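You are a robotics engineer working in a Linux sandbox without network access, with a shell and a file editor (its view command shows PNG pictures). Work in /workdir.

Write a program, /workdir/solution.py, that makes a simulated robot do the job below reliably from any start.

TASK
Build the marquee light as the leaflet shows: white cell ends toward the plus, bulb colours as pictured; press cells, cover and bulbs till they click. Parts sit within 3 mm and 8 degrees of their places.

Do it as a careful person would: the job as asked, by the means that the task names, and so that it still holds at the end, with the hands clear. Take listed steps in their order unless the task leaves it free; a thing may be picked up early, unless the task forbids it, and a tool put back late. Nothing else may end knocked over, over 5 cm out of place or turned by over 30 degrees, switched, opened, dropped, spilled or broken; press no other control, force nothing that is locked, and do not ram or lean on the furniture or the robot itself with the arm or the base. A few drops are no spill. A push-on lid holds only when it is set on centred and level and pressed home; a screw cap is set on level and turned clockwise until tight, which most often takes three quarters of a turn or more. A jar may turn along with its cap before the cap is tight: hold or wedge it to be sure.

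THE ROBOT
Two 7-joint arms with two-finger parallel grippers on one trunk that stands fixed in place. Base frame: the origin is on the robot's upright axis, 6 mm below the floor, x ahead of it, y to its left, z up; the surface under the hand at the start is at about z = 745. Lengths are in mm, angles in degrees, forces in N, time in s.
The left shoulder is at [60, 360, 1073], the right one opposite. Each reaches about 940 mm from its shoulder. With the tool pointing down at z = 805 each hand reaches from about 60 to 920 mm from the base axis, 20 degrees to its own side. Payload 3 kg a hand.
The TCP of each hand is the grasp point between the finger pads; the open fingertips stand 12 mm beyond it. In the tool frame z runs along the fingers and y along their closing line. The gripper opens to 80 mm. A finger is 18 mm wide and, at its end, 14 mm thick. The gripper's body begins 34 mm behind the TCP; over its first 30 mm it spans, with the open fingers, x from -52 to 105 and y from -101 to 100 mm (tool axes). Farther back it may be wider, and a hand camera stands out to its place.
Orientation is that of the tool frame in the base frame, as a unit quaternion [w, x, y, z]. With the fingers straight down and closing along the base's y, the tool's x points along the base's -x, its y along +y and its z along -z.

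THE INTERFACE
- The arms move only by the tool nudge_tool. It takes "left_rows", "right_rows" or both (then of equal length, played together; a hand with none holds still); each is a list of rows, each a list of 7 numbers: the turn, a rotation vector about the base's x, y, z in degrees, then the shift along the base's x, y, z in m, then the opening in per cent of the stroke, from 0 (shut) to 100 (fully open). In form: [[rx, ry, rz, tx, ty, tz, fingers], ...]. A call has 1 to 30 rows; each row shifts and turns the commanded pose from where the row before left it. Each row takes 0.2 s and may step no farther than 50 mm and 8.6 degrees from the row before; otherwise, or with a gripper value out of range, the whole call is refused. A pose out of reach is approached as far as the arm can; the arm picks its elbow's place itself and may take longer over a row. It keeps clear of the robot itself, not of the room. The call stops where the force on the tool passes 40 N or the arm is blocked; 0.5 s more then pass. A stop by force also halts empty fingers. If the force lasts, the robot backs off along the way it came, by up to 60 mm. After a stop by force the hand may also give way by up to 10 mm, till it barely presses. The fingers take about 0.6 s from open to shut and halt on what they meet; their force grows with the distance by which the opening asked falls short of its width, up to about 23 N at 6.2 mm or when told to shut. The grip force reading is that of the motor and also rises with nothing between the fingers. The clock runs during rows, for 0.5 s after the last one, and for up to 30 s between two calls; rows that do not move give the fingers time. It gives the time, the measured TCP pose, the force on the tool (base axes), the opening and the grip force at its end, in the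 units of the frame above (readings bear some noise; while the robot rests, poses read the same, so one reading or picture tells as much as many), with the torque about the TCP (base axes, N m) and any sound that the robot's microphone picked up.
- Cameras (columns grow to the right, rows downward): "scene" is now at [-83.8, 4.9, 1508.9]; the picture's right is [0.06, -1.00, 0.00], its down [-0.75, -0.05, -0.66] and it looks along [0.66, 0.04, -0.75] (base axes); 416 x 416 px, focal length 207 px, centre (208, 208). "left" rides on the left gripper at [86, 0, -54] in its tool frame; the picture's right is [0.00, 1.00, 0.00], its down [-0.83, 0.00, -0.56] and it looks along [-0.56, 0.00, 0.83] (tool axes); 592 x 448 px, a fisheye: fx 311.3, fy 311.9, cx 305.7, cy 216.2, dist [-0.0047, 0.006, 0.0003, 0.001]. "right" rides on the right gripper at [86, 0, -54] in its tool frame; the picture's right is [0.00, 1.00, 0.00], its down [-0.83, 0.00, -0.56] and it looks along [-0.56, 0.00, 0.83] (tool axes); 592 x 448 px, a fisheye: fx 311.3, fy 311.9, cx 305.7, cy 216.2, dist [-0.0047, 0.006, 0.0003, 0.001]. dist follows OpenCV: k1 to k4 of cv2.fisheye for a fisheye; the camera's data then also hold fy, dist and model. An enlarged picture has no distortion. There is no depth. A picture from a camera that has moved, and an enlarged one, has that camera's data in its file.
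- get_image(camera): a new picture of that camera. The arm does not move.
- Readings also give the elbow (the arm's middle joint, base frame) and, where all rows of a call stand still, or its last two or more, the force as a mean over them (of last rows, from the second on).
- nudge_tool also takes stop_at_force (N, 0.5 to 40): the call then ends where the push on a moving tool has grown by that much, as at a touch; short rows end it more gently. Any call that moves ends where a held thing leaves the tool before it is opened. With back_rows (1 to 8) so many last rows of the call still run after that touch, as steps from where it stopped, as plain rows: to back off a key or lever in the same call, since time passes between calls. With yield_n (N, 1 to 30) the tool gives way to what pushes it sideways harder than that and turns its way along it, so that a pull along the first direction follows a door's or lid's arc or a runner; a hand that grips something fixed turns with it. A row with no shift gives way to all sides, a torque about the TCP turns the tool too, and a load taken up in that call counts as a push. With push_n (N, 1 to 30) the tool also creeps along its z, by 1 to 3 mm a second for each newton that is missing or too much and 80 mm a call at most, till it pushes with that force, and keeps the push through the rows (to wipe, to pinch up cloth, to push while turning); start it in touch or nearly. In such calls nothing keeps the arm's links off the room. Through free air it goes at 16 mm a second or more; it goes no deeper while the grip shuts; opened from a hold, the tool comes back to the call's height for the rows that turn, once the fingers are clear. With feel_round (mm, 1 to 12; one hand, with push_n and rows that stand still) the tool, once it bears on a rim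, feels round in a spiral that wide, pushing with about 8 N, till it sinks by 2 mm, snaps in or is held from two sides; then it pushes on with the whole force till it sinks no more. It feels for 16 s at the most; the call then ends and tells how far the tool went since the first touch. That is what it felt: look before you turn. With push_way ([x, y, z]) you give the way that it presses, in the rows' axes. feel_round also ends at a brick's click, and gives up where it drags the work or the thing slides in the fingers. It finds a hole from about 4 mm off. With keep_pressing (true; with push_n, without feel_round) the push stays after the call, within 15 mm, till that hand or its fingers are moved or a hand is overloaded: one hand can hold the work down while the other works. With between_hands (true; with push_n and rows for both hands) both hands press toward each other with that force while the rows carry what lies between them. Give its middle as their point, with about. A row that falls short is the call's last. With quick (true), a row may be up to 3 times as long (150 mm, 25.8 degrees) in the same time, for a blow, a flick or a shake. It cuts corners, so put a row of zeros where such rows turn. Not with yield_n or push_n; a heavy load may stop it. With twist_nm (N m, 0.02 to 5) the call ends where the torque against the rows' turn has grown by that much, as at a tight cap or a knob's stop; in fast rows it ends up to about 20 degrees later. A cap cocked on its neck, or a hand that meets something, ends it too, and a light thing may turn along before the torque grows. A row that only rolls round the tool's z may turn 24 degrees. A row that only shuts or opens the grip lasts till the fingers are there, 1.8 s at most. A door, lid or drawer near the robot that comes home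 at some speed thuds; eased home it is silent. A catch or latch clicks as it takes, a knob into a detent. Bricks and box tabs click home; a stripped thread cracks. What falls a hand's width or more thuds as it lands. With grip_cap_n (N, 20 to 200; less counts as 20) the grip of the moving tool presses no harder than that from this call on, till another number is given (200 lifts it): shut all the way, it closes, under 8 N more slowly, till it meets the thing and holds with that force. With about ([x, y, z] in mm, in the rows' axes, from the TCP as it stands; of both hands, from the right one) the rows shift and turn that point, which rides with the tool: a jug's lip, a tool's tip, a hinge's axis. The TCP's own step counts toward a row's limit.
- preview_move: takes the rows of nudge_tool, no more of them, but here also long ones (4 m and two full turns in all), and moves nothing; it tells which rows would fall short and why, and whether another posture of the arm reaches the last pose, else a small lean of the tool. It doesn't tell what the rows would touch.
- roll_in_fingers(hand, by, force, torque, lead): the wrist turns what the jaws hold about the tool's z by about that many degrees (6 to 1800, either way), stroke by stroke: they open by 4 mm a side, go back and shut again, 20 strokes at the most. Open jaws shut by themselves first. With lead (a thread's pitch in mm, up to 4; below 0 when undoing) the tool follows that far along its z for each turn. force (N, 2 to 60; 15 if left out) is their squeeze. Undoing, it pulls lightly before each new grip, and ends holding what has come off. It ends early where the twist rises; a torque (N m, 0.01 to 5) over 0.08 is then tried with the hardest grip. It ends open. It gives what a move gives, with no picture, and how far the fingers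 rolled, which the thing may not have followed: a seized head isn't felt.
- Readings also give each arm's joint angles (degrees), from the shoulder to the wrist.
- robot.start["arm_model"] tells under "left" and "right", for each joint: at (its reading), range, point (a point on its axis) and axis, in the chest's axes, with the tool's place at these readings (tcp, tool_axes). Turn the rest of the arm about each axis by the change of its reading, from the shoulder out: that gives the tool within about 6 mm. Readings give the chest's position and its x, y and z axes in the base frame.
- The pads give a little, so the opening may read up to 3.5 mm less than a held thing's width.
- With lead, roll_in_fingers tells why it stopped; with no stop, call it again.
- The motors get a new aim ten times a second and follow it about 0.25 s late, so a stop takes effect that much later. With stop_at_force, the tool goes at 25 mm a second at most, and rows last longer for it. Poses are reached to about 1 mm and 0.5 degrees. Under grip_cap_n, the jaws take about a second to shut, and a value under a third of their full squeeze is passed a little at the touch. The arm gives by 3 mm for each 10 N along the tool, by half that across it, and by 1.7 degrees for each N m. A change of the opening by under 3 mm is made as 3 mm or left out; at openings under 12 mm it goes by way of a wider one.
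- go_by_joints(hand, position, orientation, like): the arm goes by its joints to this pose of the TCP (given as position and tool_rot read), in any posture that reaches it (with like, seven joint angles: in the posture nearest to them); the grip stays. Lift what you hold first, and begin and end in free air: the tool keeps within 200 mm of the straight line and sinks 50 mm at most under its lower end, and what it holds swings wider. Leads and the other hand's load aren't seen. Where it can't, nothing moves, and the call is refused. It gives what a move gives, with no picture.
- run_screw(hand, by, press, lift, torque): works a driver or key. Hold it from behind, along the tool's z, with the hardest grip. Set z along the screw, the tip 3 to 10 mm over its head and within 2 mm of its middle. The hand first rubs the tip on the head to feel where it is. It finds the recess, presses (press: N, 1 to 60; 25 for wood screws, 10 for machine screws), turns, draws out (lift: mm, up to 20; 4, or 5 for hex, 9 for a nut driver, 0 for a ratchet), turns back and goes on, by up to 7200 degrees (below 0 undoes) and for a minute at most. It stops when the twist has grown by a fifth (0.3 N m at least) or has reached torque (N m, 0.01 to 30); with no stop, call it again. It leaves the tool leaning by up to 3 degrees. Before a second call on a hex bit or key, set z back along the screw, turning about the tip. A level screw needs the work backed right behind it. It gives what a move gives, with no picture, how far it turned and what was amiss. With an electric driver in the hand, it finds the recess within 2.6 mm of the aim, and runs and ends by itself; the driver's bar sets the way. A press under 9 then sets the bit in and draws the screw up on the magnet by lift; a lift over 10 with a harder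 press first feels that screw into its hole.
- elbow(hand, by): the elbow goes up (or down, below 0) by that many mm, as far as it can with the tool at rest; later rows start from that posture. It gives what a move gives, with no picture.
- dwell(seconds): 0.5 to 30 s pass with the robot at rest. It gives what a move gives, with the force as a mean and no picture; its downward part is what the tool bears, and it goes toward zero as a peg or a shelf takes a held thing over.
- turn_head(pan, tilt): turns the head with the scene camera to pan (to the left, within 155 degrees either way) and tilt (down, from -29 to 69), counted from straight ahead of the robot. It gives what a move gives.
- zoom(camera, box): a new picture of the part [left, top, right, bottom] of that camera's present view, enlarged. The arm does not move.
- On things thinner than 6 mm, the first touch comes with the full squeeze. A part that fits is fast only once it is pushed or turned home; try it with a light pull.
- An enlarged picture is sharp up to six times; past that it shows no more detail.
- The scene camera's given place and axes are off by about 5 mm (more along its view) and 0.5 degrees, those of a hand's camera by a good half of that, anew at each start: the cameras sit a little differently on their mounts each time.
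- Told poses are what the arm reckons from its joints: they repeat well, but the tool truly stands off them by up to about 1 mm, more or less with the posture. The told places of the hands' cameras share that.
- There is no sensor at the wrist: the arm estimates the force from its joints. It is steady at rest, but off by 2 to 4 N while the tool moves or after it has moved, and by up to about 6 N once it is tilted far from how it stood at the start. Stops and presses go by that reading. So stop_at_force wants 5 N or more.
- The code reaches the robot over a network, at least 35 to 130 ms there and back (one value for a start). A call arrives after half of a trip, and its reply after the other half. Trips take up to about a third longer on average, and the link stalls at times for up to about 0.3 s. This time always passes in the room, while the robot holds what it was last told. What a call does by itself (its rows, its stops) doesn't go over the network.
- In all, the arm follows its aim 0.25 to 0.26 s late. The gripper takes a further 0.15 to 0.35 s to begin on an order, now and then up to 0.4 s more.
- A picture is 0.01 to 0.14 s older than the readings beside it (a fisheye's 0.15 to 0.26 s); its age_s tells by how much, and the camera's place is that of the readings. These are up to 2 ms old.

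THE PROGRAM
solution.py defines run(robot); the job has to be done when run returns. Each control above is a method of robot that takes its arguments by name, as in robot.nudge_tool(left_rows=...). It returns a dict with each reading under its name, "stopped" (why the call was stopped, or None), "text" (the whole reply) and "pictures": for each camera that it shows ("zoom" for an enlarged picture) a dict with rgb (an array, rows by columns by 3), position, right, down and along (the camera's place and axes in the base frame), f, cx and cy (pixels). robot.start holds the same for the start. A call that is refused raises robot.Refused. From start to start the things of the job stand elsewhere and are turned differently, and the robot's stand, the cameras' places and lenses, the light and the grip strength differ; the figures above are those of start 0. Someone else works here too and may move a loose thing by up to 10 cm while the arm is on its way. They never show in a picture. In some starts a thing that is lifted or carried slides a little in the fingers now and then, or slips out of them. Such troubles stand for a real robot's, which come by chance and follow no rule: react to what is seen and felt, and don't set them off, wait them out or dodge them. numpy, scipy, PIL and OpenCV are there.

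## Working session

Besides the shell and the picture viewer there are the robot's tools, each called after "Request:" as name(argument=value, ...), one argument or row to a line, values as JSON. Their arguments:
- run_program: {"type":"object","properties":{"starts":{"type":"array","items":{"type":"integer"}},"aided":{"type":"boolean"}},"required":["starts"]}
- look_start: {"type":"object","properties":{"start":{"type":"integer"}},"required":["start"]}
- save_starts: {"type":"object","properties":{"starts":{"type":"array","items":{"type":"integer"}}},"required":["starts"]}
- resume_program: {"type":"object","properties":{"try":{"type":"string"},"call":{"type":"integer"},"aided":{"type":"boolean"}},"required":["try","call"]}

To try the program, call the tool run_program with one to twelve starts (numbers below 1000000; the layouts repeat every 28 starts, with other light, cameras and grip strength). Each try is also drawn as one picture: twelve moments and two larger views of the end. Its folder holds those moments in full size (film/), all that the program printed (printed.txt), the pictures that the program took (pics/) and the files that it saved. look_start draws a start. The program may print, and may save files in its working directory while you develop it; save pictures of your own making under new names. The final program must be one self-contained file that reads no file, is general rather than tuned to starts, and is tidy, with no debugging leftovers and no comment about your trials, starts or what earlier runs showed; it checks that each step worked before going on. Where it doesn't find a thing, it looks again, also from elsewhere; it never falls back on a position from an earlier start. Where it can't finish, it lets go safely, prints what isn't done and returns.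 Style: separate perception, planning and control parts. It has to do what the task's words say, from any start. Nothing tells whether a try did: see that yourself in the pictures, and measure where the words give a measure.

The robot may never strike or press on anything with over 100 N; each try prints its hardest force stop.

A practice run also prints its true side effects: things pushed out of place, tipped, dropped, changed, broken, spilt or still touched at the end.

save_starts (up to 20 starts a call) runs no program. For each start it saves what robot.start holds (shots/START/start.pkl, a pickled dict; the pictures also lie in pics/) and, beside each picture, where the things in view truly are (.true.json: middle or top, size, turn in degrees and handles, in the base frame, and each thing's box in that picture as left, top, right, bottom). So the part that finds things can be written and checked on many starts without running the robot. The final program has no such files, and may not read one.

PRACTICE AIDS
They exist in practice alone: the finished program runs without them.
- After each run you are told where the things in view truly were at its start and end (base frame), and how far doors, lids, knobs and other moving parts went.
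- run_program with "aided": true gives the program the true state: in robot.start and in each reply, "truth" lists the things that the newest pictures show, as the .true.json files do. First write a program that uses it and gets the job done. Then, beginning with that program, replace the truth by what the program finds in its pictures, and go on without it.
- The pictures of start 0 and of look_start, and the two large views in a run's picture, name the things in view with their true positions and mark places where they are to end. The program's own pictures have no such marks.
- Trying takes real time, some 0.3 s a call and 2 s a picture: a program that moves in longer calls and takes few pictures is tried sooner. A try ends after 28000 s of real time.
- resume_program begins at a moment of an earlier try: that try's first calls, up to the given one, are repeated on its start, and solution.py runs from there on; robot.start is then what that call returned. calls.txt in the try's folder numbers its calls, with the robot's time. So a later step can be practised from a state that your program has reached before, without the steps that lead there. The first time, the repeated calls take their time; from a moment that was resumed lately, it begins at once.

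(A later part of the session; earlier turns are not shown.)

```bash
cd /workdir && wc -l src/*.py && cat src/a_geometry.py src/b_models.py
```

```text
  100 src/a_geometry.py
  241 src/b_models.py
  532 src/c_perception.py
   97 src/d_kinematics.py
  308 src/e_planning.py
  146 src/f_control.py
  318 src/g_job.py
 1742 total
"""Builds the marquee light: two cells, their cover, two numerals and twelve bulbs.

The file has five parts: models (geometry of the kit and of the hand), perception,
planning, control and the job itself.  Lengths are in mm, angles in degrees.
A pose is an array [x, y, z, yaw, pitch, roll]; most functions also take stacks of poses.
"""
from contextlib import suppress
from dataclasses import dataclass, field, replace
from functools import lru_cache
from itertools import product

import cv2
import numpy as np
from scipy import ndimage
from scipy.spatial.transform import Rotation

# ======================================================================================
# Models: geometry
# ======================================================================================

YAW, PITCH, ROLL = 3, 4, 5
UP = np.array([0., 0., 1., 0., 0., 0.])
FINGERS_DOWN = np.diag([-1., 1., -1.])


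def wrap(angle):
    return (angle + 180.) % 360. - 180.


def heading(vector):
    return np.degrees(np.arctan2(vector[..., 1], vector[..., 0]))


def direction(angle):
    return np.stack([np.cos(np.radians(angle)), np.sin(np.radians(angle))], -1)


def length(vector):
    return np.linalg.norm(vector, axis=-1)


def unit(vector):
    return vector / np.maximum(length(vector), 1e-9)[..., None]


def ramp(value, zero, one):
    return np.clip((value - zero) / (one - zero), 0, 1)


def pose_of(x, y, z, yaw=0., pitch=0.):
    return np.array([x, y, z, yaw, pitch, 0.])


def axes(pose):
    """Rotation of a pose: yaw about the upright axis, then roll about x, then pitch (x dips) about y."""
    turns = Rotation.from_euler('ZXY', pose[..., [YAW, ROLL, PITCH]].reshape(-1, 3), degrees=True)
    return turns.as_matrix().reshape(*pose.shape[:-1], 3, 3)


def angles(turn):
    """Yaw, pitch and roll of a rotation matrix."""
    return np.degrees(np.stack([np.arctan2(-turn[..., 0, 1], turn[..., 1, 1]),
                                np.arctan2(-turn[..., 2, 0], turn[..., 2, 2]),
                                np.arcsin(np.clip(turn[..., 2, 1], -1, 1))], -1))


def level(pose):
    return pose * np.array([1., 1., 1., 1., 0., 0.])


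def tool_axes(pose):
    """The fingers point down at pitch 0; a positive pitch lifts the camera's side."""
    return axes(pose) @ FINGERS_DOWN


def to_world(pose, points):
    return points @ np.swapaxes(axes(pose), -1, -2) + pose[..., None, :3]


def to_local(pose, points):
    return (points - pose[:3]) @ axes(pose)


def carried(pose, old, new):
    """Where `pose` ends when it is fixed to a frame that moves from `old` to `new`."""
    turn = axes(new) @ np.swapaxes(axes(old), -1, -2)
    offset = turn @ (pose - old)[..., :3, None]
    return np.concatenate([new[..., :3] + offset[..., 0], angles(turn @ axes(pose))], -1)


def difference(pose, other):
    return np.concatenate([(pose - other)[..., :3], wrap(pose - other)[..., 3:]], -1)


def arc(centre, radius, start=0, end=360, count=25):
    return np.asarray(centre) + radius * direction(np.linspace(start, end, count))


def at_height(points, z):
    return np.column_stack([points, np.broadcast_to(z, len(points))])


# ======================================================================================
# Models: visible edges.  Each gives points and tangents, with its paint to their left.
# ======================================================================================

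def resample(loop, spacing):
    """Evenly spaced points and their tangents along a closed polygon."""
    sides = np.roll(loop, -1, 0) - loop
    ends = np.cumsum(length(sides))
    stations = np.arange(spacing / 2, ends[-1], spacing)
    index = np.searchsorted(ends, stations)
    tangents = unit(sides)[index]
    return (loop + sides)[index] - (ends[index] - stations)[:, None] * tangents, tangents


def faces_eye(points, tangents, eye):
    return ((eye - points) * np.cross(tangents, UP[:3])).sum(1) > 0


class Prism:
    """Silhouette of an upright prism over a counter-clockwise outline."""

    def __init__(self, paint, outline, foot, top, spacing):
        self.paint, self.foot, self.top = paint, foot, top
        self.points, self.tangents = resample(at_height(outline, 0), spacing)

    def edges(self, eye):
        heights = np.where(faces_eye(self.points, self.tangents, eye), self.foot, self.top)
        yield self.paint, at_height(self.points[:, :2], heights), self.tangents


class Rims:
    """Level circles at which a top face ends; a negative radius is a hole."""

    def __init__(self, paint, centres, radius, height, whole=False):
        angles = np.arange(0, 360, 15)
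        self.paint, self.whole = paint, whole
        self.points = at_height(np.vstack([c + abs(radius) * direction(angles) for c in centres]), height)
        self.tangents = at_height(np.tile(np.sign(radius) * direction(angles + 90), (len(centres), 1)), 0)

    def edges(self, eye):
        sharp = self.whole | ~faces_eye(self.points, self.tangents, eye)
        yield self.paint, self.points[sharp], self.tangents[sharp]


class Turned:
    """Silhouette of convex sections round the x axis, each a paint and a list of (x, radius)."""

    def __init__(self, *sections):
        ring = direction(np.arange(0, 360, 7.5))
        self.sections = [(paint, np.array([[x, *(r * d)] for x, r in profile for d in ring]))
                         for paint, profile in sections]

    def edges(self, eye):
        ahead = unit(-eye)
        right = unit(np.cross(ahead, [.1, 1, .2]))
        frame = np.array([right, np.cross(right, ahead), ahead]).T

        def flat(points):
            rays = (points - eye) @ frame
            return (length(eye) * rays[:, :2] / rays[:, 2:]).astype(np.float32)

        hulls = [cloud[cv2.convexHull(flat(cloud), returnPoints=False).ravel()] for _, cloud in self.sections]
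        for (paint, _), hull in zip(self.sections, hulls):
            points, tangents = resample(hull, 1.2)
            others = [flat(other) for other in hulls if other is not hull]
            outside = [all(cv2.pointPolygonTest(other, spot.tolist(), True) < -.3 for other in others)
                       for spot in flat(points)]
            if paint:
                yield paint, points[outside], tangents[outside]


class Band:
    """The visible half of a circle round the x axis, with the paint on its -x side."""

    def __init__(self, paint, x, radius):
        self.paint = paint
        self.normals = np.insert(direction(np.arange(0, 360, 7.5)), 0, 0, 1)
        self.points = radius * self.normals + [x, 0, 0]

    def edges(self, eye):
        front = (unit(eye - self.points) * self.normals).sum(1) > .25
        yield self.paint, self.points[front], np.cross(self.normals[front], [1, 0, 0])


# ======================================================================================
# Models: the kit
# ======================================================================================

def rectangle(half_x, half_y, corner=0., centre=(0, 0)):
    quarters = zip([(1, 1), (-1, 1), (-1, -1), (1, -1)], range(0, 360, 90))
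    return np.vstack([arc(centre + np.multiply(sign, [half_x - corner, half_y - corner]), corner,
                          start, start + 90, 5 if corner else 1) for sign, start in quarters])


def block(centre, half_x, half_y, top, corner=0., bevel=0.):
    """An obstacle that stands up to `top`, with rounded upright corners and top edges."""
    return [*centre, half_x, half_y, top, corner, bevel]


@dataclass(eq=False)
class Kind:
    name: str
    count: int
    patches: list           # (paint, outline, holes) as seen from above
    top: float              # height of those patches over the origin
    edges: list
    blocks: list
    rest: float = 0.        # height of the origin over what the thing lies on
    symmetry: int = 360
    depth: float = 0.       # how far it sinks into its seat
    catch: float = 0.       # height over the seat from which it has to be pressed till it clicks

    def __post_init__(self):
        self.outline = np.vstack([outline for _, outline, _ in self.patches])
        self.blocks = np.array(self.blocks, float)
        self.size = length(np.abs(self.blocks[:, :2]) + self.blocks[:, 2:4]).max()
        self.paint = self.patches[0][0]


@dataclass(eq=False)
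class Thing:
    kind: Kind
    pose: np.ndarray
    seat: np.ndarray = None                         # its place in the board's frame, once fitted
    home: bool = False                              # whether it has clicked there
    failed: list = field(default_factory=list)      # tool poses at which taking it went wrong

    @property
    def standing(self):
        return self.pose[PITCH] > 60


SOCKET_COLOURS = {
    (-72, 86): 'pink', (-72, 43): 'yellow', (-72, -1): 'teal', (-72, -44): 'pink',
    (14, 86): 'pink', (51, 86): 'teal', (88, 86): 'yellow', (15, 34): 'yellow',
    (62.2, 36.9): 'teal', (85, -2.6): 'pink', (59.5, -40.4): 'yellow', (13.2, -33): 'teal'}
SOCKETS = np.array(list(SOCKET_COLOURS))
BOARD_TOP, SOCKET_TOP, CLIP_TOP, CLIP_Y = 16., 30., 27., -90.2
GLOBE_RADIUS, LYING_PITCH, GLOBE_OVER_HOLE = 11., 16., 12.
ONE_MIDDLE, FIVE_MIDDLE = np.array([-72., 21.]), np.array([42., -1.])
ONE_OUTLINE = np.array([(-90, -62), (-54, -62), (-54, 104), (-90, 104), (-112, 85), (-112, 62), (-90, 70)])
FIVE_OUTLINE = np.vstack([
    arc((88, 86), 18, -90, 90), [(-4, 104)], arc((14, 34), 18, 180, 308), arc(FIVE_MIDDLE, 25, 128, -132),
    arc((13.2, -33), 18, 48, 228), arc(FIVE_MIDDLE, 61, -132, 99.4, 40), [(32, 68)]])
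RACK_HOLES = 47. * np.array(list(product((-1.5, -.5, .5, 1.5), (-1, 0, 1))))
CRADLE_POSTS = np.array(list(product((-30, -11.7, 11.7, 30), (-18, 18))))
GLOBE_PROFILE = [(-11.1, 0), (-10.8, 2.8), (-9.5, 6.6), (-7.5, 8.9), (-4, 10.7), (0, 11.1), (3, 10.9), (6, 10), (10, 7.6)]


def numeral(name, outline, sockets, middle):
    outline, holes = outline - middle, sockets - middle
    border, along = resample(outline, 7)
    inset = border + 5 * along[:, ::-1] * [-1, 1]
    return Kind(name, 1, [('gold', outline, [arc(hole, 7) for hole in holes])], 12,
                [Prism('gold', outline, .5, 12, 2.5), Rims('bright', holes, -8.6, 12, whole=True)],
                [block(c, 5.5, 5.5, 12, 5.5) for c in inset] + [block(c, 18, 18, 12, 18) for c in holes],
                depth=SOCKET_TOP - BOARD_TOP)


def bulb(colour):
    body = Turned((colour, GLOBE_PROFILE), (colour, [(9, 7.2), (12.2, 7.2)]), (None, [(12, 4.5), (24, 4.5)]))
    return Kind(f'{colour} bulb', 4, [(colour, arc((0, 0), 11.3), [])], 0, [body],
                [block((0, 0), 11, 11, 11, 11, 11), block((14, 0), 11, 5.5, 2, 3, 3)],
                rest=GLOBE_RADIUS, symmetry=1, depth=12, catch=2)


def socket_rims(sockets):
    return [Rims('bright', sockets, 7.9, SOCKET_TOP - .6), Rims('bright', sockets, -5.1, SOCKET_TOP - .4)]


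BOARD = Kind('board', 1, [('purple', rectangle(126, 114, 20), [arc(s, 8) for s in SOCKETS])], BOARD_TOP,
             [Prism('purple', rectangle(126, 114, 20), 4, BOARD_TOP - .4, 4), *socket_rims(SOCKETS)],
             [block((0, 0), 126, 114, BOARD_TOP, 20), *(block(s, 8, 8, SOCKET_TOP, 8) for s in SOCKETS),
              *(block((x, CLIP_Y), half, 10.5, CLIP_TOP) for x, half in ((-50, 8), (0, 16), (50, 8)))])
ONE = numeral('numeral one', ONE_OUTLINE, SOCKETS[:4], ONE_MIDDLE)
FIVE = numeral('numeral five', FIVE_OUTLINE, SOCKETS[4:], FIVE_MIDDLE)
COVER = Kind('cover', 1, [('pink', rectangle(61.8, 14.7), [])], 16,
             [Prism('pink', rectangle(61.7, 14.6), .3, 19.2, 2),
              Rims('gold', [(x, 0) for x in range(-40, 41, 20)], 4.2, 19.3, whole=True)],
             [block((0, 0), 61.8, 14.7, 19)], symmetry=180, depth=CLIP_TOP - BOARD_TOP, catch=3)
CELL = Kind('cell', 2, [('teal', rectangle(17, 7, centre=(-8, 0)), []), ('grey', rectangle(6.5, 7, centre=(16.5, 0)), [])], 0,
            [Turned(('teal', [(-24.7, 6.8), (9, 6.8)]), ('grey', [(9, 7), (23.3, 7)])), Band('teal', 9, 7)],
            [block((0, 0), 25, 7, 7, 4, 4)], rest=7, depth=CLIP_TOP - BOARD_TOP, catch=6)
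BULBS = [bulb(colour) for colour in ('pink', 'yellow', 'teal')]
RACK = Kind('rack', 1, [('shade', arc(hole, 5.5), []) for hole in RACK_HOLES], 14,
            [Rims('bright', RACK_HOLES, -5.5, 14, whole=True)], [block((0, 0), 95, 72, 14, 6)], symmetry=180)
CRADLE = Kind('cradle', 1, [('shade', rectangle(37.5, 37.5), [rectangle(34.5, 34.5)]),
                            *(('shade', rectangle(32, 4.5, centre=(0, y)), []) for y in (-18, 18))], 5, [],
              [block((0, 0), 36, 36, 4), *(block((0, y), 32, 2.5, 7) for y in (-18, 18)),
               *(block(post, 2, 2.5, 14) for post in CRADLE_POSTS)], symmetry=180)
PARTS, HOLDERS = [FIVE, ONE, COVER, CELL, *BULBS], [RACK, CRADLE]

# The leaflet's steps: each kind of part with its seats, as poses in the board's frame.
STEPS = [
    (CELL, [pose_of(x, CLIP_Y, BOARD_TOP + CELL.rest) for x in (-28.9, 28.9)]),
    (COVER, [pose_of(0, CLIP_Y, BOARD_TOP)]),
    (FIVE, [pose_of(*FIVE_MIDDLE, BOARD_TOP)]),
    (ONE, [pose_of(*ONE_MIDDLE, BOARD_TOP)]),
    *((kind, [pose_of(*socket, SOCKET_TOP + GLOBE_OVER_HOLE, pitch=90)
              for socket, colour in SOCKET_COLOURS.items() if colour == kind.paint]) for kind in BULBS)]


# ======================================================================================
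# Models: the hand, in the tool frame
# ======================================================================================

FULL_OPENING, FINGER_HALF_WIDTH, FINGERTIP = 80., 8.7, 12.
CAMERA_PLACE = np.array([86., 0., -54.])
CAMERA_AXES = np.array([(0, 1, 0), (-.827, 0, -.562), (-.562, 0, .827)]).T
# Side view of one finger as (distance outward from its pad, z).
FINGER_PROFILE = np.array([(-1, 12), (13, 12), (16, -7), (37, -28), (44, -45), (14, -45), (16, -26), (-1, -8)])
PAD_EDGES = np.array([[(8.7, 2, 9.3), (8.7, 7, 9.3)], [(8.7, 9.55, 7), (8.7, 9.55, -4)],
                      [(7, 8.35, -5.7), (-7, 8.35, -5.7)], [(-8.65, 7, -5.7), (-8.65, 2, -5.7)]])


@lru_cache(maxsize=None)
def hand_points():
    """Points on the shut hand, and how each moves as it opens."""
    outline = [(0, 12), (4.5, 12), (9, 12), (14, 12), (14, 7), (14.5, 2), (15.5, -3), (16, -7), (22, -14), (30, -21),
               (37, -28), (0, 5), (0, -3), (-3, 9)]
    fingers = [(x, side * y, z, side / 2) for side in (-1, 1) for y, z in outline
               for x in np.linspace(-FINGER_HALF_WIDTH, FINGER_HALF_WIDTH, 4)]
    slabs = [(102, [(-31, -50), (-20, -37), (0, -37), (20, -37), (31, -50)]),
             (15, [(-40, -48), (-52, -48), (-52, -62), (-52, -76), (-52, -89)]),
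             (12, [(70, -56), (83, -51), (95, -48.5), (101, -57), (107.5, -66.5), (100, -80)])]
    body = [(x, y, z, 0) for half, corners in slabs for x, z in corners for y in np.linspace(-half, half, 2 + half // 7)]
    flange = [(*spot, z, 0) for radius, z in ((45, -100), (55, -140), (65, -180)) for spot in arc((0, 0), radius, 0, 330, 12)]
    points = np.array(fingers + body + flange)
    return points[:, :3], np.outer(points[:, 3], [0, 1, 0])


def finger_edges(width):
    """Sharp edges of the open pads as (points, tangents), the lighter side to their left."""
    points, tangents = [], []
    for side, ends in product((-1, 1), PAD_EDGES):
        start, end = (ends + [0, width / 2, 0]) * [1, side, 1]
        points += list(np.linspace(start, end, 10))
        tangents += [side * unit(end - start)] * 10
    return np.array(points), np.array(tangents)
```

```bash
cd /workdir && cat src/c_perception.py | head -420
```

```text
# ======================================================================================
# Perception: pictures
# ======================================================================================

def chroma(rgb, dark=8.):
    """Log ratios of red and of blue to green; they fade out at levels under `dark`."""
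    red, green, blue = np.moveaxis(np.log(rgb + np.float32(dark)), -1, 0)
    return red - green, blue - green


def balanced(rgb):
    """Evens out a camera's colour cast by the wood of the table, as far as that shows."""
    sample = rgb[::6, ::6]
    a, b = chroma(sample)
    wood = (a > .08) & (a < .35) & (b < -.18) & (b > -.6) & (sample[..., 1] > 70) & (sample[..., 0] < 250)
    if wood.mean() < .25:
        return rgb
    return np.minimum(rgb * np.exp(np.float32([.18 - np.median(a[wood]), 0, -.35 - np.median(b[wood])])), 255)


def paint_share(rgb, paint):
    """How much each pixel looks like a paint, from 0 to 1; 'bright' is its log brightness."""
    if paint == 'bright':
        return np.log(rgb[..., 1] + 8.)
    if paint == 'shade':
        red = np.ascontiguousarray(rgb[..., 0])
        return ramp(np.log((cv2.medianBlur(red, 15) + 8.) / (red + 8.)), .04, .3)
    if paint in ('gold', 'yellow'):
        a, b = chroma(rgb, 40.)
        return ramp(b, -.45, -.68) * ramp(a + .4 * b, .14, .04)
    a, b = chroma(rgb)
    if paint == 'purple':
        return ramp(b, 0, .3) * ramp(b - a, -.3, -.1) * ramp(a, -.1, .1)
    if paint == 'pink':
        return ramp(a + b, .05, .35) * ramp(a - b, 0, .12)
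    if paint == 'teal':
        return ramp(a, -.05, -.4)
    return ramp(np.hypot(a, b), .32, .2)


class View:
    """One enlarged picture of a hand camera, with where the camera and the hand stood."""

    def __init__(self, picture, tcp, tool, width, mount):
        self.rgb = picture['rgb']
        self.smooth = balanced(cv2.GaussianBlur(self.rgb.astype(np.float32), (0, 0), .8))
        self.focal = picture['f']
        self.centre = np.array([picture['cx'], picture['cy']]) - .5
        self.told_eye = np.array(picture['position'])
        self.told_axes = np.array([picture[name] for name in ('right', 'down', 'along')]).T
        self.tcp, self.tool, self.width = tcp, tool, width
        self.correct(mount)
        self.clear = self._clear_of_hand()

    def correct(self, mount):
        """Applies the camera's mounting error: a shift and a rotation vector in the tool frame."""
        self.eye = self.told_eye + self.tool @ mount[:3]
        self.axes = Rotation.from_rotvec(self.tool @ mount[3:], degrees=True).as_matrix() @ self.told_axes

    def project(self, points):
        rays = (points - self.eye) @ self.axes
        return self.centre + self.focal * rays[..., :2] / np.maximum(rays[..., 2:], 1)

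    def scale(self, points):
        """Pixels per mm at these points."""
        return self.focal / np.maximum((points - self.eye) @ self.axes[:, 2], 1)

    def slide(self, point, z):
        """The point at height z that shows where `point` shows."""
        return self.eye + (point - self.eye) * (z - self.eye[2]) / (point[2] - self.eye[2])

    def frames(self, points):
        return np.abs(self.project(points) - len(self.rgb) / 2).max(-1) < len(self.rgb) / 2 - 5

    def sees(self, points):
        u, v = np.moveaxis(np.clip(self.project(points), 0, len(self.rgb) - 1).astype(int), -1, 0)
        return self.clear[v, u]

    def colours(self, pixels):
        grid = np.float32(pixels).reshape(-1, pixels.shape[-2], 2)
        found = cv2.remap(self.smooth, grid, None, cv2.INTER_LINEAR, borderMode=cv2.BORDER_REPLICATE)
        return found.reshape(*pixels.shape[:-1], 3)

    def share(self, points, paint):
        return paint_share(self.colours(self.project(points)), paint)

    def pad_edges(self):
        points, tangents = finger_edges(self.width)
        return self.tcp + points @ self.tool.T, tangents @ self.tool.T

    def _clear_of_hand(self):
        mask = np.zeros(self.rgb.shape[:2], np.uint8)
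        mask[4:-4, 4:-4] = 1
        pieces = [list(product((-20, 21), (-102, 102), (-36, -70)))]
        for side, corners in product((-1, 1), ([0, 1, 2, 7], [2, 3, 6, 7], [3, 4, 5, 6])):
            pieces.append([(x, side * (self.width / 2 + y), z) for y, z in FINGER_PROFILE[corners] for x in (-10, 10)])
        for piece in pieces:
            pixels = self.project(self.tcp + np.array(piece) @ self.tool.T).astype(np.int32)
            cv2.fillConvexPoly(mask, cv2.convexHull(pixels), 0)
        return mask > 0


# ======================================================================================
# Perception: measuring a thing by its edges
# ======================================================================================

@dataclass
class Match:
    """Model points with the picture edges that were found for them."""
    view: View
    points: np.ndarray
    pixels: np.ndarray
    normals: np.ndarray
    scale: np.ndarray
    sought: int

    def misses(self, world):
        return ((self.pixels - self.view.project(world)) * self.normals).sum(1) / self.scale


def match_edges(view, paint, points, world, tangents, reach, on_hand=False):
    """Looks across each edge, up to `reach` mm either way, for where the paint ends."""
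    visible = view.frames(world) if on_hand else view.sees(world)
    if visible.sum() < 3:
        return None
    points, world, tangents = points[visible], world[visible], tangents[visible]
    pixels, scale = view.project(world), view.scale(world)
    normals = unit(view.project(world + .1 * tangents) - pixels)[:, ::-1] * [-1, 1]
    span = np.maximum(reach * scale, 2.5)[:, None]
    offsets = np.arange(-np.ceil(span.max()) - 6, np.ceil(span.max()) + 6.1, .5)
    profile = view.colours(pixels[:, None] + offsets[:, None] * normals[:, None])
    drop = -7.5 * ndimage.gaussian_filter1d(paint_share(profile, paint), 3, axis=1, order=1)
    response = np.maximum(drop, 0) * np.exp(-.5 * (offsets / span) ** 2)
    if reach <= 1:
        response = ramp(drop, .05, .3) * length(ndimage.gaussian_filter1d(profile, 1.2, axis=1, order=1))
    best = np.clip((response * (np.abs(offsets) <= span)).argmax(1), 1, len(offsets) - 2)
    rows = np.arange(len(best))
    before, peak, after = (response[rows, best + k] for k in (-1, 0, 1))
    found = (drop[rows, best] > .12) & (peak >= np.maximum(before, after))
    shift = offsets[best] + .25 * (after - before) / np.maximum(2 * peak - before - after, 1e-6)
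    pixels = pixels + shift[:, None] * normals
    return Match(view, points[found], pixels[found], normals[found], scale[found], len(found))


def match_thing(edges, pose, views, reach):
    matches = [match_edges(view, paint, points, to_world(pose, points), tangents @ axes(pose).T, reach)
               for view in views for shape in edges
               for paint, points, tangents in shape.edges(to_local(pose, view.eye))]
    return [match for match in matches if match]


def solve(misses, values, spread, tolerance):
    """Robust least squares; `spread` is how far each value is expected to lie from zero."""
    for _ in range(4):
        error = misses(values)
        slope = np.array([misses(values + .01 * step) - error for step in np.eye(len(values))]) / .01
        weighted = slope / (tolerance ** 2 + error ** 2) / 4 / (1 + (error / tolerance / 3) ** 2)
        values = values - np.linalg.solve(weighted @ slope.T + np.diag(spread ** -2.),
                                          weighted @ error + values / spread ** 2)
    return values


def measure(edges, guess, views, spread, reaches=(5, 2.5, 1, .6)):
    """The pose that lays the edges onto the pictures, and the share of them that was found there.

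    A last unknown takes up how much blur makes all outlines seem too wide or too narrow.
    """
    change, spread = np.zeros(7), np.maximum([*spread, min(.2, .7 / views[0].scale(guess[:3]))], .01)

    def misses(values):
        turn, place = axes(guess + values[:6]), guess[:3] + values[:3]
        return np.hstack([m.misses(m.points @ turn.T + place) for m in matches]) - values[6]

    for reach in reaches:
        matches = match_thing(edges, guess + change[:6], views, reach)
        if not matches:
            return guess, 0.
        change = solve(misses, change, spread, max(reach / 3, .2))
    close = np.abs(misses(change)) < np.maximum(.5, 1.2 / np.hstack([m.scale for m in matches]))
    return guess + change[:6], close.sum() / max(sum(m.sought for m in matches), 20)


def camera_shift(view):
    """The shift of a hand's camera that lays the pads' edges best onto its picture."""
    points, tangents = view.pad_edges()
    outward = .6 * unit(np.cross(view.eye - points, tangents))
    across = np.arange(-7, 7.1, .5)
    shifts = np.array(list(product(across, across, np.arange(-12, 12.1, 1.5)))) @ view.axes.T
    light, dark = (view.share(points + side * outward - shifts[:, None], 'bright') for side in (1, -1))
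    return shifts[np.clip(light - dark, 0, .8).sum(1).argmax()] @ view.tool


def calibrate(views, board):
    """A hand camera's mounting error and the board's pose, from pictures of it and of the pads.

    The first view has to show both pads.
    """
    change, spread = np.zeros(11), np.array([4, 4, 4, .5, .5, .5, 10, 10, 10, 5, .2])
    change[:3] = camera_shift(views[0])

    def misses(values):
        for view in views:
            view.correct(values[:6])
        pose = board + [*values[6:10], 0, 0]
        return np.hstack([(m.misses(to_world(pose, m.points)) - values[10]) / 2 for m in on_board]
                         + [m.misses(m.points) for m in on_pads if m])

    for reach in (10, 6, 3, 1, 1, .6):
        on_pads = []
        for view in views:
            view.correct(change[:6])
            points, tangents = view.pad_edges()
            on_pads.append(match_edges(view, 'bright', points, points, tangents, 1, on_hand=True))
        on_board = match_thing(BOARD.edges[:1 if reach > 5 else None], board + [*change[6:10], 0, 0], views, reach)
        change = solve(misses, change, spread, max(reach / 3, .2))
    return change[:6], board + [*change[6:10], 0, 0]


# ======================================================================================
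# Perception: finding things
# ======================================================================================

USUAL_TABLE = 745.
CELL_SIZE = 1.5
LEAFLET_LEAN = .4
LEAST_SUPPORT = .5
LEAST_SCORE = {BOARD: .4, RACK: .5, CRADLE: .12}


def board_in_scene(picture):
    """Roughly where the head's camera sees the board, or None."""
    a, b = chroma(picture['rgb'])
    _, _, stats, centres = cv2.connectedComponentsWithStats(np.uint8((b > .25) & (b > a) & (a > .1)))
    frame = np.array([picture[name] for name in ('right', 'down', 'along')])
    rays = at_height((centres[1:] - [picture['cx'], picture['cy']]) / picture['f'], 1) @ frame
    places = picture['position'] + rays * (USUAL_TABLE + BOARD_TOP - picture['position'][2]) / rays[:, 2:]
    areas = stats[1:, cv2.CC_STAT_AREA] * (rays[:, 2] < 0) * (length(places[:, :2]) < 1100)
    return places[areas.argmax()] if areas.max(initial=0) > 400 else None


@lru_cache(maxsize=None)
def stencils(kind, yaw):
    """For each paint of a kind, weights that reward it on the thing and punish it around."""
    half = int(length(kind.outline).max() / CELL_SIZE) + 6
    turn = axes(pose_of(0, 0, 0, yaw))[:2, :2]
    inside = {}
    for paint, outline, holes in kind.patches:
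        loops = [np.int32(16 * (half + loop @ turn.T / CELL_SIZE)) for loop in (outline, *holes)]
        cv2.fillPoly(inside.setdefault(paint, np.zeros((2 * half + 1,) * 2, np.uint8)), loops, 1, shift=4)
    area = sum(int(mask.sum()) for mask in inside.values())
    weights = {}
    for paint, mask in inside.items():
        around = ndimage.binary_dilation(mask, iterations=4) & (mask == 0)
        weights[paint] = np.float32(mask - around * (mask.sum() / around.sum())) / area
    return weights


class TopView:
    """The pictures laid out on a level plane, as if seen from straight above."""

    def __init__(self, views, low, high, z):
        self.views, self.low, self.z = views, np.array(low, float), z
        xs, ys = (np.arange(a, b, CELL_SIZE) for a, b in zip(low, high))
        self.points = points = np.dstack([*np.meshgrid(xs, ys), np.full((len(ys), len(xs)), z)])
        steepness = np.array([view.sees(points) * unit(view.eye - points)[..., 2] for view in views])
        self.source, self.seen = steepness.argmax(0), steepness.max(0) > 0
        self.rgb = np.zeros(points.shape, np.uint8)
        for index, view in enumerate(views):
            self.rgb[self.source == index] = view.colours(view.project(points))[self.source == index]
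        self.unexplained = self.seen.astype(np.uint8)

    def cells(self, points):
        return np.int32(np.round((points[..., :2] - self.low) / CELL_SIZE))

    def shows(self, thing):
        columns, rows = self.cells(to_world(thing.pose, at_height(thing.kind.outline, 0))).T
        return ndimage.map_coordinates(self.seen.view(np.uint8), [rows, columns], order=0).mean() > .8

    def explain(self, thing, margin=4):
        """Takes a thing out of the further search."""
        outlines = [outline for _, outline, _ in thing.kind.patches]
        for outline in [rectangle(*thing.kind.blocks[0, 2:4])] if thing.kind in HOLDERS else outlines:
            loop = [self.cells(to_world(level(thing.pose), at_height(outline, 0)))]
            cv2.fillPoly(self.unexplained, loop, 0)
            cv2.polylines(self.unexplained, loop, True, 0, int(2 * margin / CELL_SIZE))

    def sightings(self, kind):
        """Yields places that look like this kind, best first, as (pose, view)."""
        shares = {paint: np.float32(paint_share(self.rgb, paint) * self.unexplained) for paint in stencils(kind, 0)}
        if shares[kind.paint].sum() < .4 * (stencils(kind, 0)[kind.paint] > 0).sum() and kind is not CRADLE:
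            return
        best, yaws = np.zeros(self.seen.shape, np.float32), np.zeros(self.seen.shape)
        for yaw in range(0, kind.symmetry, 4 if kind.size > 50 else 10):
            score = sum(cv2.filter2D(shares[paint], -1, weights, borderType=cv2.BORDER_CONSTANT)
                        for paint, weights in stencils(kind, yaw).items())
            yaws[score > best] = yaw
            best = np.maximum(best, score)
        for _ in range(kind.count + 3):
            _, score, _, (column, row) = cv2.minMaxLoc(best)
            if score < LEAST_SCORE.get(kind, .42):
                return
            self.score = score
            place = self.low + CELL_SIZE * np.array([column, row])
            yield pose_of(*place, self.z, yaws[row, column]), self.views[self.source[row, column]]
            cv2.circle(best, (column, row), int(.7 * kind.size / CELL_SIZE), 0, -1)

    def tall_things(self):
        """Cells that show neither wood, nor floor, nor a known thing: the leaflet, a cup, walls."""
        foreign = (paint_share(self.rgb, 'grey') > .8) | (paint_share(self.rgb, 'pink') > .5)
        foreign &= (self.rgb[..., 0] > 70) & (self.unexplained > 0)
        closed = cv2.morphologyEx(foreign.astype(np.uint8), cv2.MORPH_CLOSE, np.ones((5, 5)))
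        cores = cv2.morphologyEx(closed, cv2.MORPH_OPEN, np.ones((11, 11)))
        return ndimage.binary_propagation(cores, mask=cv2.morphologyEx(closed, cv2.MORPH_OPEN, np.ones((3, 3))))


def find_board(views, near):
    """The board's pose, if it shows within some 150 mm of a point on its top; else None."""
    top = TopView(views, near[:2] - 320, near[:2] + 320, near[2])
    for pose, view in top.sightings(BOARD):
        return measure(BOARD.edges[:1], pose - BOARD_TOP * UP, [view], (5, 5, .3, 3, 0, 0), (10, 6, 3))[0]
    return None


def measure_in_hand(kind, guess, view):
    """The pose of a held part, which may have slid or swung a little since it was gripped."""
    return measure(kind.edges, guess, [view], (1.5, 1.5, 1.5, 3, 4, 3), (4, 2.5, 1.5, 1, .5))


NECK_SPOTS = np.array([(x, *(r * d)) for x, r in ((9.5, 6.5), (11.5, 6), (11.5, 3))
                       for d in direction(np.arange(0, 360, 30))])
STEM_SPOTS = np.array([(x, *(2.5 * d)) for x in range(15, 24, 2) for d in direction(np.arange(0, 360, 60))])


def stem_evidence(kind, poses, view):
    """How well a picture shows a bulb's neck and stem where each pose would have them."""
    total = 0
    for spots, paint, neutral in ((NECK_SPOTS, kind.paint, .5), (STEM_SPOTS, 'grey', .2)):
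        world = to_world(poses, spots)
        beside_globe = length(np.cross(unit(world - view.eye), poses[:, None, :3] - view.eye)) > GLOBE_RADIUS + .4
        total = total + ((view.share(world, paint) - neutral) * beside_globe * view.sees(world)).mean(1)
    return total


class DistanceMap:
    """How far each place on the table lies from the nearest cell that isn't free."""

    def __init__(self, free, origin):
        self.distances = CELL_SIZE * np.minimum(cv2.distanceTransform(np.uint8(free), cv2.DIST_L2, 5), 1000)
        self.origin = origin

    def at(self, points):
        cells = (points[..., 1::-1] - self.origin[::-1]).reshape(-1, 2).T / CELL_SIZE
        return ndimage.map_coordinates(self.distances, cells, order=1, mode='nearest').reshape(points.shape[:-1])


class World:
    """What is known of the table and the things on it."""

    def __init__(self, board):
        self.board = Thing(BOARD, board)
        self.table = board[2]
        self.things = [self.board]
        self.room = self.leaflet = DistanceMap(np.ones((2, 2)), np.zeros(2))
        self.lean = np.zeros(2)
        self.area = None

    def loose(self, kind):
        return [thing for thing in self.things if thing.kind is kind and thing.seat is None]

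    def seated(self, kind):
        return [thing for thing in self.things if thing.kind is kind and thing.seat is not None]

    def missing(self, kind):
        return kind.count > sum(thing.kind is kind for thing in self.things)

    def on_board(self, seat):
        return carried(seat, np.zeros(6), self.board.pose)

    def move_board(self, pose):
        self.board.pose = pose
        for thing in self.things:
            if thing.seat is not None:
                thing.pose = self.on_board(thing.seat)

    def open_seats(self, seats):
        taken = np.array([thing.seat[:3] for thing in self.things if thing.seat is not None]).reshape(-1, 3)
        return [seat for seat in seats if all(length(taken - seat[:3]) > 1)]

    def follow_board(self, views):
        """Measures the board anew by its outline and open sockets; False if it isn't where it was."""
        sockets = [seat[:2] for kind, seats in STEPS if kind in BULBS for seat in self.open_seats(seats)]
        edges = BOARD.edges[:1] + (socket_rims(sockets) if sockets else [])
        pose, _ = measure(edges[:1], self.board.pose, views, (5, 5, .3, 2, 0, 0), (6, 3))
        pose, support = measure(edges, pose, views, (2, 2, 1, 1, 0, 0), (1.5, 1, .6))
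        self.board.support = support
        if support > .4:
            self.move_board(pose)
        return support > .4

    def check_seats(self, view):
        """Parts that don't show in their seats count as loose again, and are looked for on the board."""
        for thing in [t for t in self.things if t.seat is not None and not (t.kind.catch and t.home)]:
            if thing.kind is CELL and self.seated(COVER) or not thing.kind.catch and self.seated(BULBS[0]):
                continue
            pose, support = measure(thing.kind.edges, thing.pose, [view], (3, 3, .5, 3, 0, 0))
            error = np.abs(difference(pose, thing.pose))
            thing.check = support, error
            if support < LEAST_SUPPORT or length(error[:2]) > 2.5 or error[YAW] > 4:
                thing.seat, thing.home = None, False
                self.take_in([view], self.board.pose[:2] - 220, self.board.pose[:2] + 220)

    def room_at(self, points):
        """Level distance to the nearest tall thing."""
        leaned = points[..., :2] - self.lean * (points[..., 2:3] - self.table)
        return np.minimum(self.room.at(points), self.leaflet.at(leaned))

    def free_space(self, ignore):
        """A map of the distance to the nearest thing of any height."""
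```

```bash
cd /workdir && tail -n +420 src/c_perception.py; cat src/d_kinematics.py
```

```text
        """A map of the distance to the nearest thing of any height."""
        free = np.uint8(np.minimum(self.room.distances, self.leaflet.distances) > 40)
        for thing in self.things:
            for x, y, half_x, half_y, _, corner, _ in thing.kind.blocks if thing is not ignore else []:
                loop = to_world(level(thing.pose), at_height(rectangle(half_x, half_y, corner, (x, y)), 0))
                cv2.fillConvexPoly(free, np.int32((loop[:, :2] - self.room.origin) / CELL_SIZE), 0)
        return DistanceMap(free, self.room.origin)

    def ground_at(self, point, kind):
        """Height of the flat top on which a thing of this kind would lie at a point."""
        tops = [self.table]
        for thing in self.things:
            if thing.kind in (BOARD, RACK, CRADLE, ONE, FIVE) and thing.kind is not kind:
                _, _, half_x, half_y, top, _, _ = thing.kind.blocks[0]
                outline = rectangle(half_x, half_y) if thing.kind in HOLDERS else thing.kind.outline
                if cv2.pointPolygonTest(np.float32(outline), to_local(thing.pose, point)[:2].tolist(), False) > 0:
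                    tops.append(thing.pose[2] + top)
        return max(tops)

    def take_in(self, views, low, high):
        """Brings the things within a rectangle of the table up to date with these pictures."""
        top = TopView(views, low, high, self.table + GLOBE_RADIUS)
        for kind in (RACK, *PARTS):
            if len(self.seated(kind)) < kind.count:
                self._find(kind, top)
            for thing in self.loose(kind) if kind in (FIVE, ONE, COVER, CELL) else []:
                top.explain(thing, 2)
        return top

    def _find(self, kind, top):
        found = []
        for pose, view in top.sightings(kind):
            thing = self._confirm(kind, pose, view, found)
            if thing and top.shows(thing):
                thing.score = top.score
                found.append(thing)
            if len(found) + len(self.seated(kind)) == kind.count:
                break
        self._merge(kind, found, top)

    def map_room(self, top):
        """Notes where tall things and the cradle stand, and the part of the table that the kit lay on.

        The tall thing next to the board is the leaflet, which leans away from it.
        """
        for thing in self.things:
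            top.explain(thing, 16)
        tall, middle = top.tall_things(), self.board.pose[:2]
        anything = DistanceMap(~tall, top.low)
        ring = direction(np.arange(360))
        back = -unit(anything.at(middle + 60 * ring) @ ring)
        ahead, aside = np.moveaxis(to_local(pose_of(*middle, 0, heading(back)), top.points), -1, 0)[:2]
        behind_board = (ahead > 0) & (np.abs(aside) < 280)
        self.leaflet, self.room = (DistanceMap(~(tall & part), top.low) for part in (behind_board, ~behind_board))
        self.lean = LEAFLET_LEAN * back
        top.unexplained = np.uint8(top.seen & (anything.distances > 10))
        for thing in self.things:
            if thing.kind is not CRADLE:
                top.explain(thing, 5 if thing.kind is CELL else 12)
        self._find(CRADLE, top)
        if self.area is None:
            corners = np.vstack([to_world(t.pose, at_height(t.kind.outline, 0)) for t in self.things if t.kind.edges])
            self.area = cv2.convexHull(np.float32(corners[:, :2]))

    def refine(self, kind, pose, views):
        """Measures a loose thing; on the bare table its height and slant are known beforehand."""
        if pose[PITCH] > 60:
            return measure(kind.edges, pose, views, (5, 5, 1, 0, 0, 0))
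        flat, support = measure(kind.edges, pose, views, (5, 5, .3, 10, 0, 0))
        raised = pose[2] - kind.rest - self.table > 2
        if raised or kind is CELL:
            free, free_support = measure(kind.edges, flat, views, (5, 5, 4, 10, 6, 0 if kind.rest else 4))
            if raised or free_support > support + .15:
                return free, free_support
        return flat, support

    def _confirm(self, kind, sighting, view, found):
        """Checks a sighting against the picture's edges; gives the thing, or None."""
        seen = sighting[:3]
        if any(length(view.slide(t.pose[:3], seen[2]) - seen) < .5 * kind.size for t in found + self.seated(kind)):
            return None
        ground = self.ground_at(view.slide(seen, seen[2] + 8), kind)
        fits = []
        for rise in (0, 10) if ground > self.table and kind not in BULBS else (0,):
            place = view.slide(seen, ground + rise + kind.rest + kind.top) - kind.top * UP[:3]
            pose = self._bulb_pose(kind, place, view) if kind in BULBS else pose_of(*place, sighting[YAW])
            fits.append(self.refine(kind, pose, [view]) if kind.edges else (pose, 1))
        pose, support = max(fits, key=lambda fit: fit[1])
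        thing = Thing(kind, pose)
        thing.support = support
        return thing if support > LEAST_SUPPORT else None

    def _bulb_pose(self, kind, place, view):
        globe = Turned((kind.paint, arc((0, 0), GLOBE_RADIUS, 0, 180, 19)))
        place = measure([globe], pose_of(*place), [view], (5, 5, .3, 0, 0, 0), (3, 1.5, .6))[0][:3]
        for rack in self.loose(RACK):
            holes = to_world(rack.pose, at_height(RACK_HOLES, RACK.top + GLOBE_OVER_HOLE))
            standing = pose_of(*view.slide(place, holes[0, 2]), pitch=90)
            if length(holes - standing[:3]).min() < 5:
                return standing
        lying = np.array([pose_of(*place, yaw, LYING_PITCH) for yaw in range(0, 360, 5)])
        return lying[ndimage.gaussian_filter1d(stem_evidence(kind, lying, view), 1, mode='wrap').argmax()]

    def _merge(self, kind, found, top):
        """Known things take their new poses; those that should have shown and didn't are dropped."""
        known, current = self.loose(kind), []
        for thing in found:
            same = [t for t in known if t not in current and length(t.pose[:2] - thing.pose[:2]) < 15]
            if same:
                same[0].pose = thing.pose
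            current.append(same[0] if same else thing)
        current += [t for t in known if t not in current and not top.shows(t)]
        self.things = [t for t in self.things if t not in known] + current[:1 if kind.count == 1 else None]


# ======================================================================================
# Planning: what an arm can reach
# ======================================================================================

class Kinematics:
    """Predicts the postures that an arm takes on its way, for many paths at once."""

    TURN_LEVER = 300.
    UPRIGHT_JOINTS = np.array([1., 1., 0., 1., 0., 1., 1.])

    def __init__(self, start, side):
        model = start['arm_model'][side]
        self.side = side
        chest, chest_axes = np.array(start['chest position']), np.array(start['chest axes'])
        self.zero = np.array(model['at'])
        self.limits = np.array(model['range'])
        self.pivots = np.array(model['point']) @ chest_axes + chest
        self.hinges = unit(np.array(model['axis']) @ chest_axes)
        self.tcp = np.array(model['tcp']) @ chest_axes + chest
        self.tool = (np.array(model['tool_axes']) @ chest_axes).T
        self.shoulder = self.pivots[0, :2]
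        self.sense = np.sign(self.hinges[0, 2])

    def distance(self, pose):
        return length(pose[..., :2] - self.shoulder)

    def azimuth(self, pose):
        return heading(pose[..., :2] - self.shoulder)

    def within(self, pose, near, far):
        """The pose, moved along its line from the shoulder into a range of distances."""
        pose = np.array(pose, float)
        radius = np.clip(self.distance(pose), near, far)
        pose[..., :2] = self.shoulder + radius[..., None] * direction(self.azimuth(pose))
        return pose

    def unwound(self, pose):
        """The same pose, with its yaw counted as the wrist has to turn to it."""
        pose = np.array(pose, float)
        middle = self.azimuth(pose) - self.sense * self.limits[6].mean()
        pose[..., YAW] = middle + wrap(pose[..., YAW] - middle)
        return pose

    def forward(self, joints):
        turn = np.tile(np.eye(3), (len(joints), 1, 1))
        shift = np.zeros((len(joints), 3))
        pivots, hinges = [], []
        for pivot, hinge, angle in zip(self.pivots, self.hinges, (joints - self.zero).T):
            pivots.append(turn @ pivot + shift)
            hinges.append(turn @ hinge)
            turn = turn @ Rotation.from_rotvec(np.outer(angle, hinge), degrees=True).as_matrix()
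            shift = pivots[-1] - turn @ pivot
        return turn @ self.tcp + shift, turn @ self.tool, np.stack(pivots, 1), np.stack(hinges, 1)

    def step(self, joints, poses, free=1.):
        """One least-motion step toward the poses; also gives the error before it."""
        tcp, tool, pivots, hinges = self.forward(joints)
        spin = np.cross(tool, tool_axes(poses), axis=1).sum(2) / 2
        error = np.hstack([poses[:, :3] - tcp, self.TURN_LEVER * spin])
        effect = np.dstack([np.cross(hinges, tcp[:, None] - pivots), self.TURN_LEVER * hinges])
        effect = np.swapaxes(effect, 1, 2) * free
        pull = np.linalg.solve(effect @ np.swapaxes(effect, 1, 2) + 100 * np.eye(6), error[..., None])
        change = np.degrees((effect * pull).sum(1))
        return joints + np.clip(change, -30, 30), length(error)

    def upright(self, poses):
        """The postures with the elbow on top, for poses with the fingers straight down."""
        joints = np.tile([0., 15., 0., 120., 0., 45., 0.], (len(poses), 1))
        joints[:, 0] = self.sense * self.azimuth(poses)
        joints[:, 6] = self.sense * (self.azimuth(poses) - poses[:, YAW])
        for _ in range(4):
            joints, _ = self.step(joints, poses, self.UPRIGHT_JOINTS)
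        return joints

    def follow(self, path):
        """Least joint margin along each path (negative if out of reach), and the last posture."""
        joints = self.upright(path[0])
        margin = self.margin(joints)
        for start, end in zip(path, path[1:]):
            steps = 2 + int(np.abs(end - start)[:, PITCH].max() / 6)
            for share in [*np.linspace(0, 1, steps + 1)[1:], 1, 1]:
                joints, error = self.step(joints, start + share * (end - start))
                margin = np.minimum(margin, self.margin(joints))
            margin[error > 1] = -1
        return margin, joints

    def wrist_points(self, joints):
        """Points on the underside of the wrist's housing."""
        _, _, pivots, hinges = self.forward(joints)
        bowl = np.vstack([at_height(arc((0, 0), radius, 0, 315, 8), z) for radius, z in arc((0, 0), 56, -75, 0, 3)])
        centres = pivots[:, 5, None] + np.linspace(-60, 60, 5)[:, None] * hinges[:, 5, None]
        return (centres[:, :, None] + bowl).reshape(len(joints), -1, 3)

    def margin(self, joints):
        return np.minimum(joints - self.limits[:, 0], self.limits[:, 1] - joints).min(1)
```

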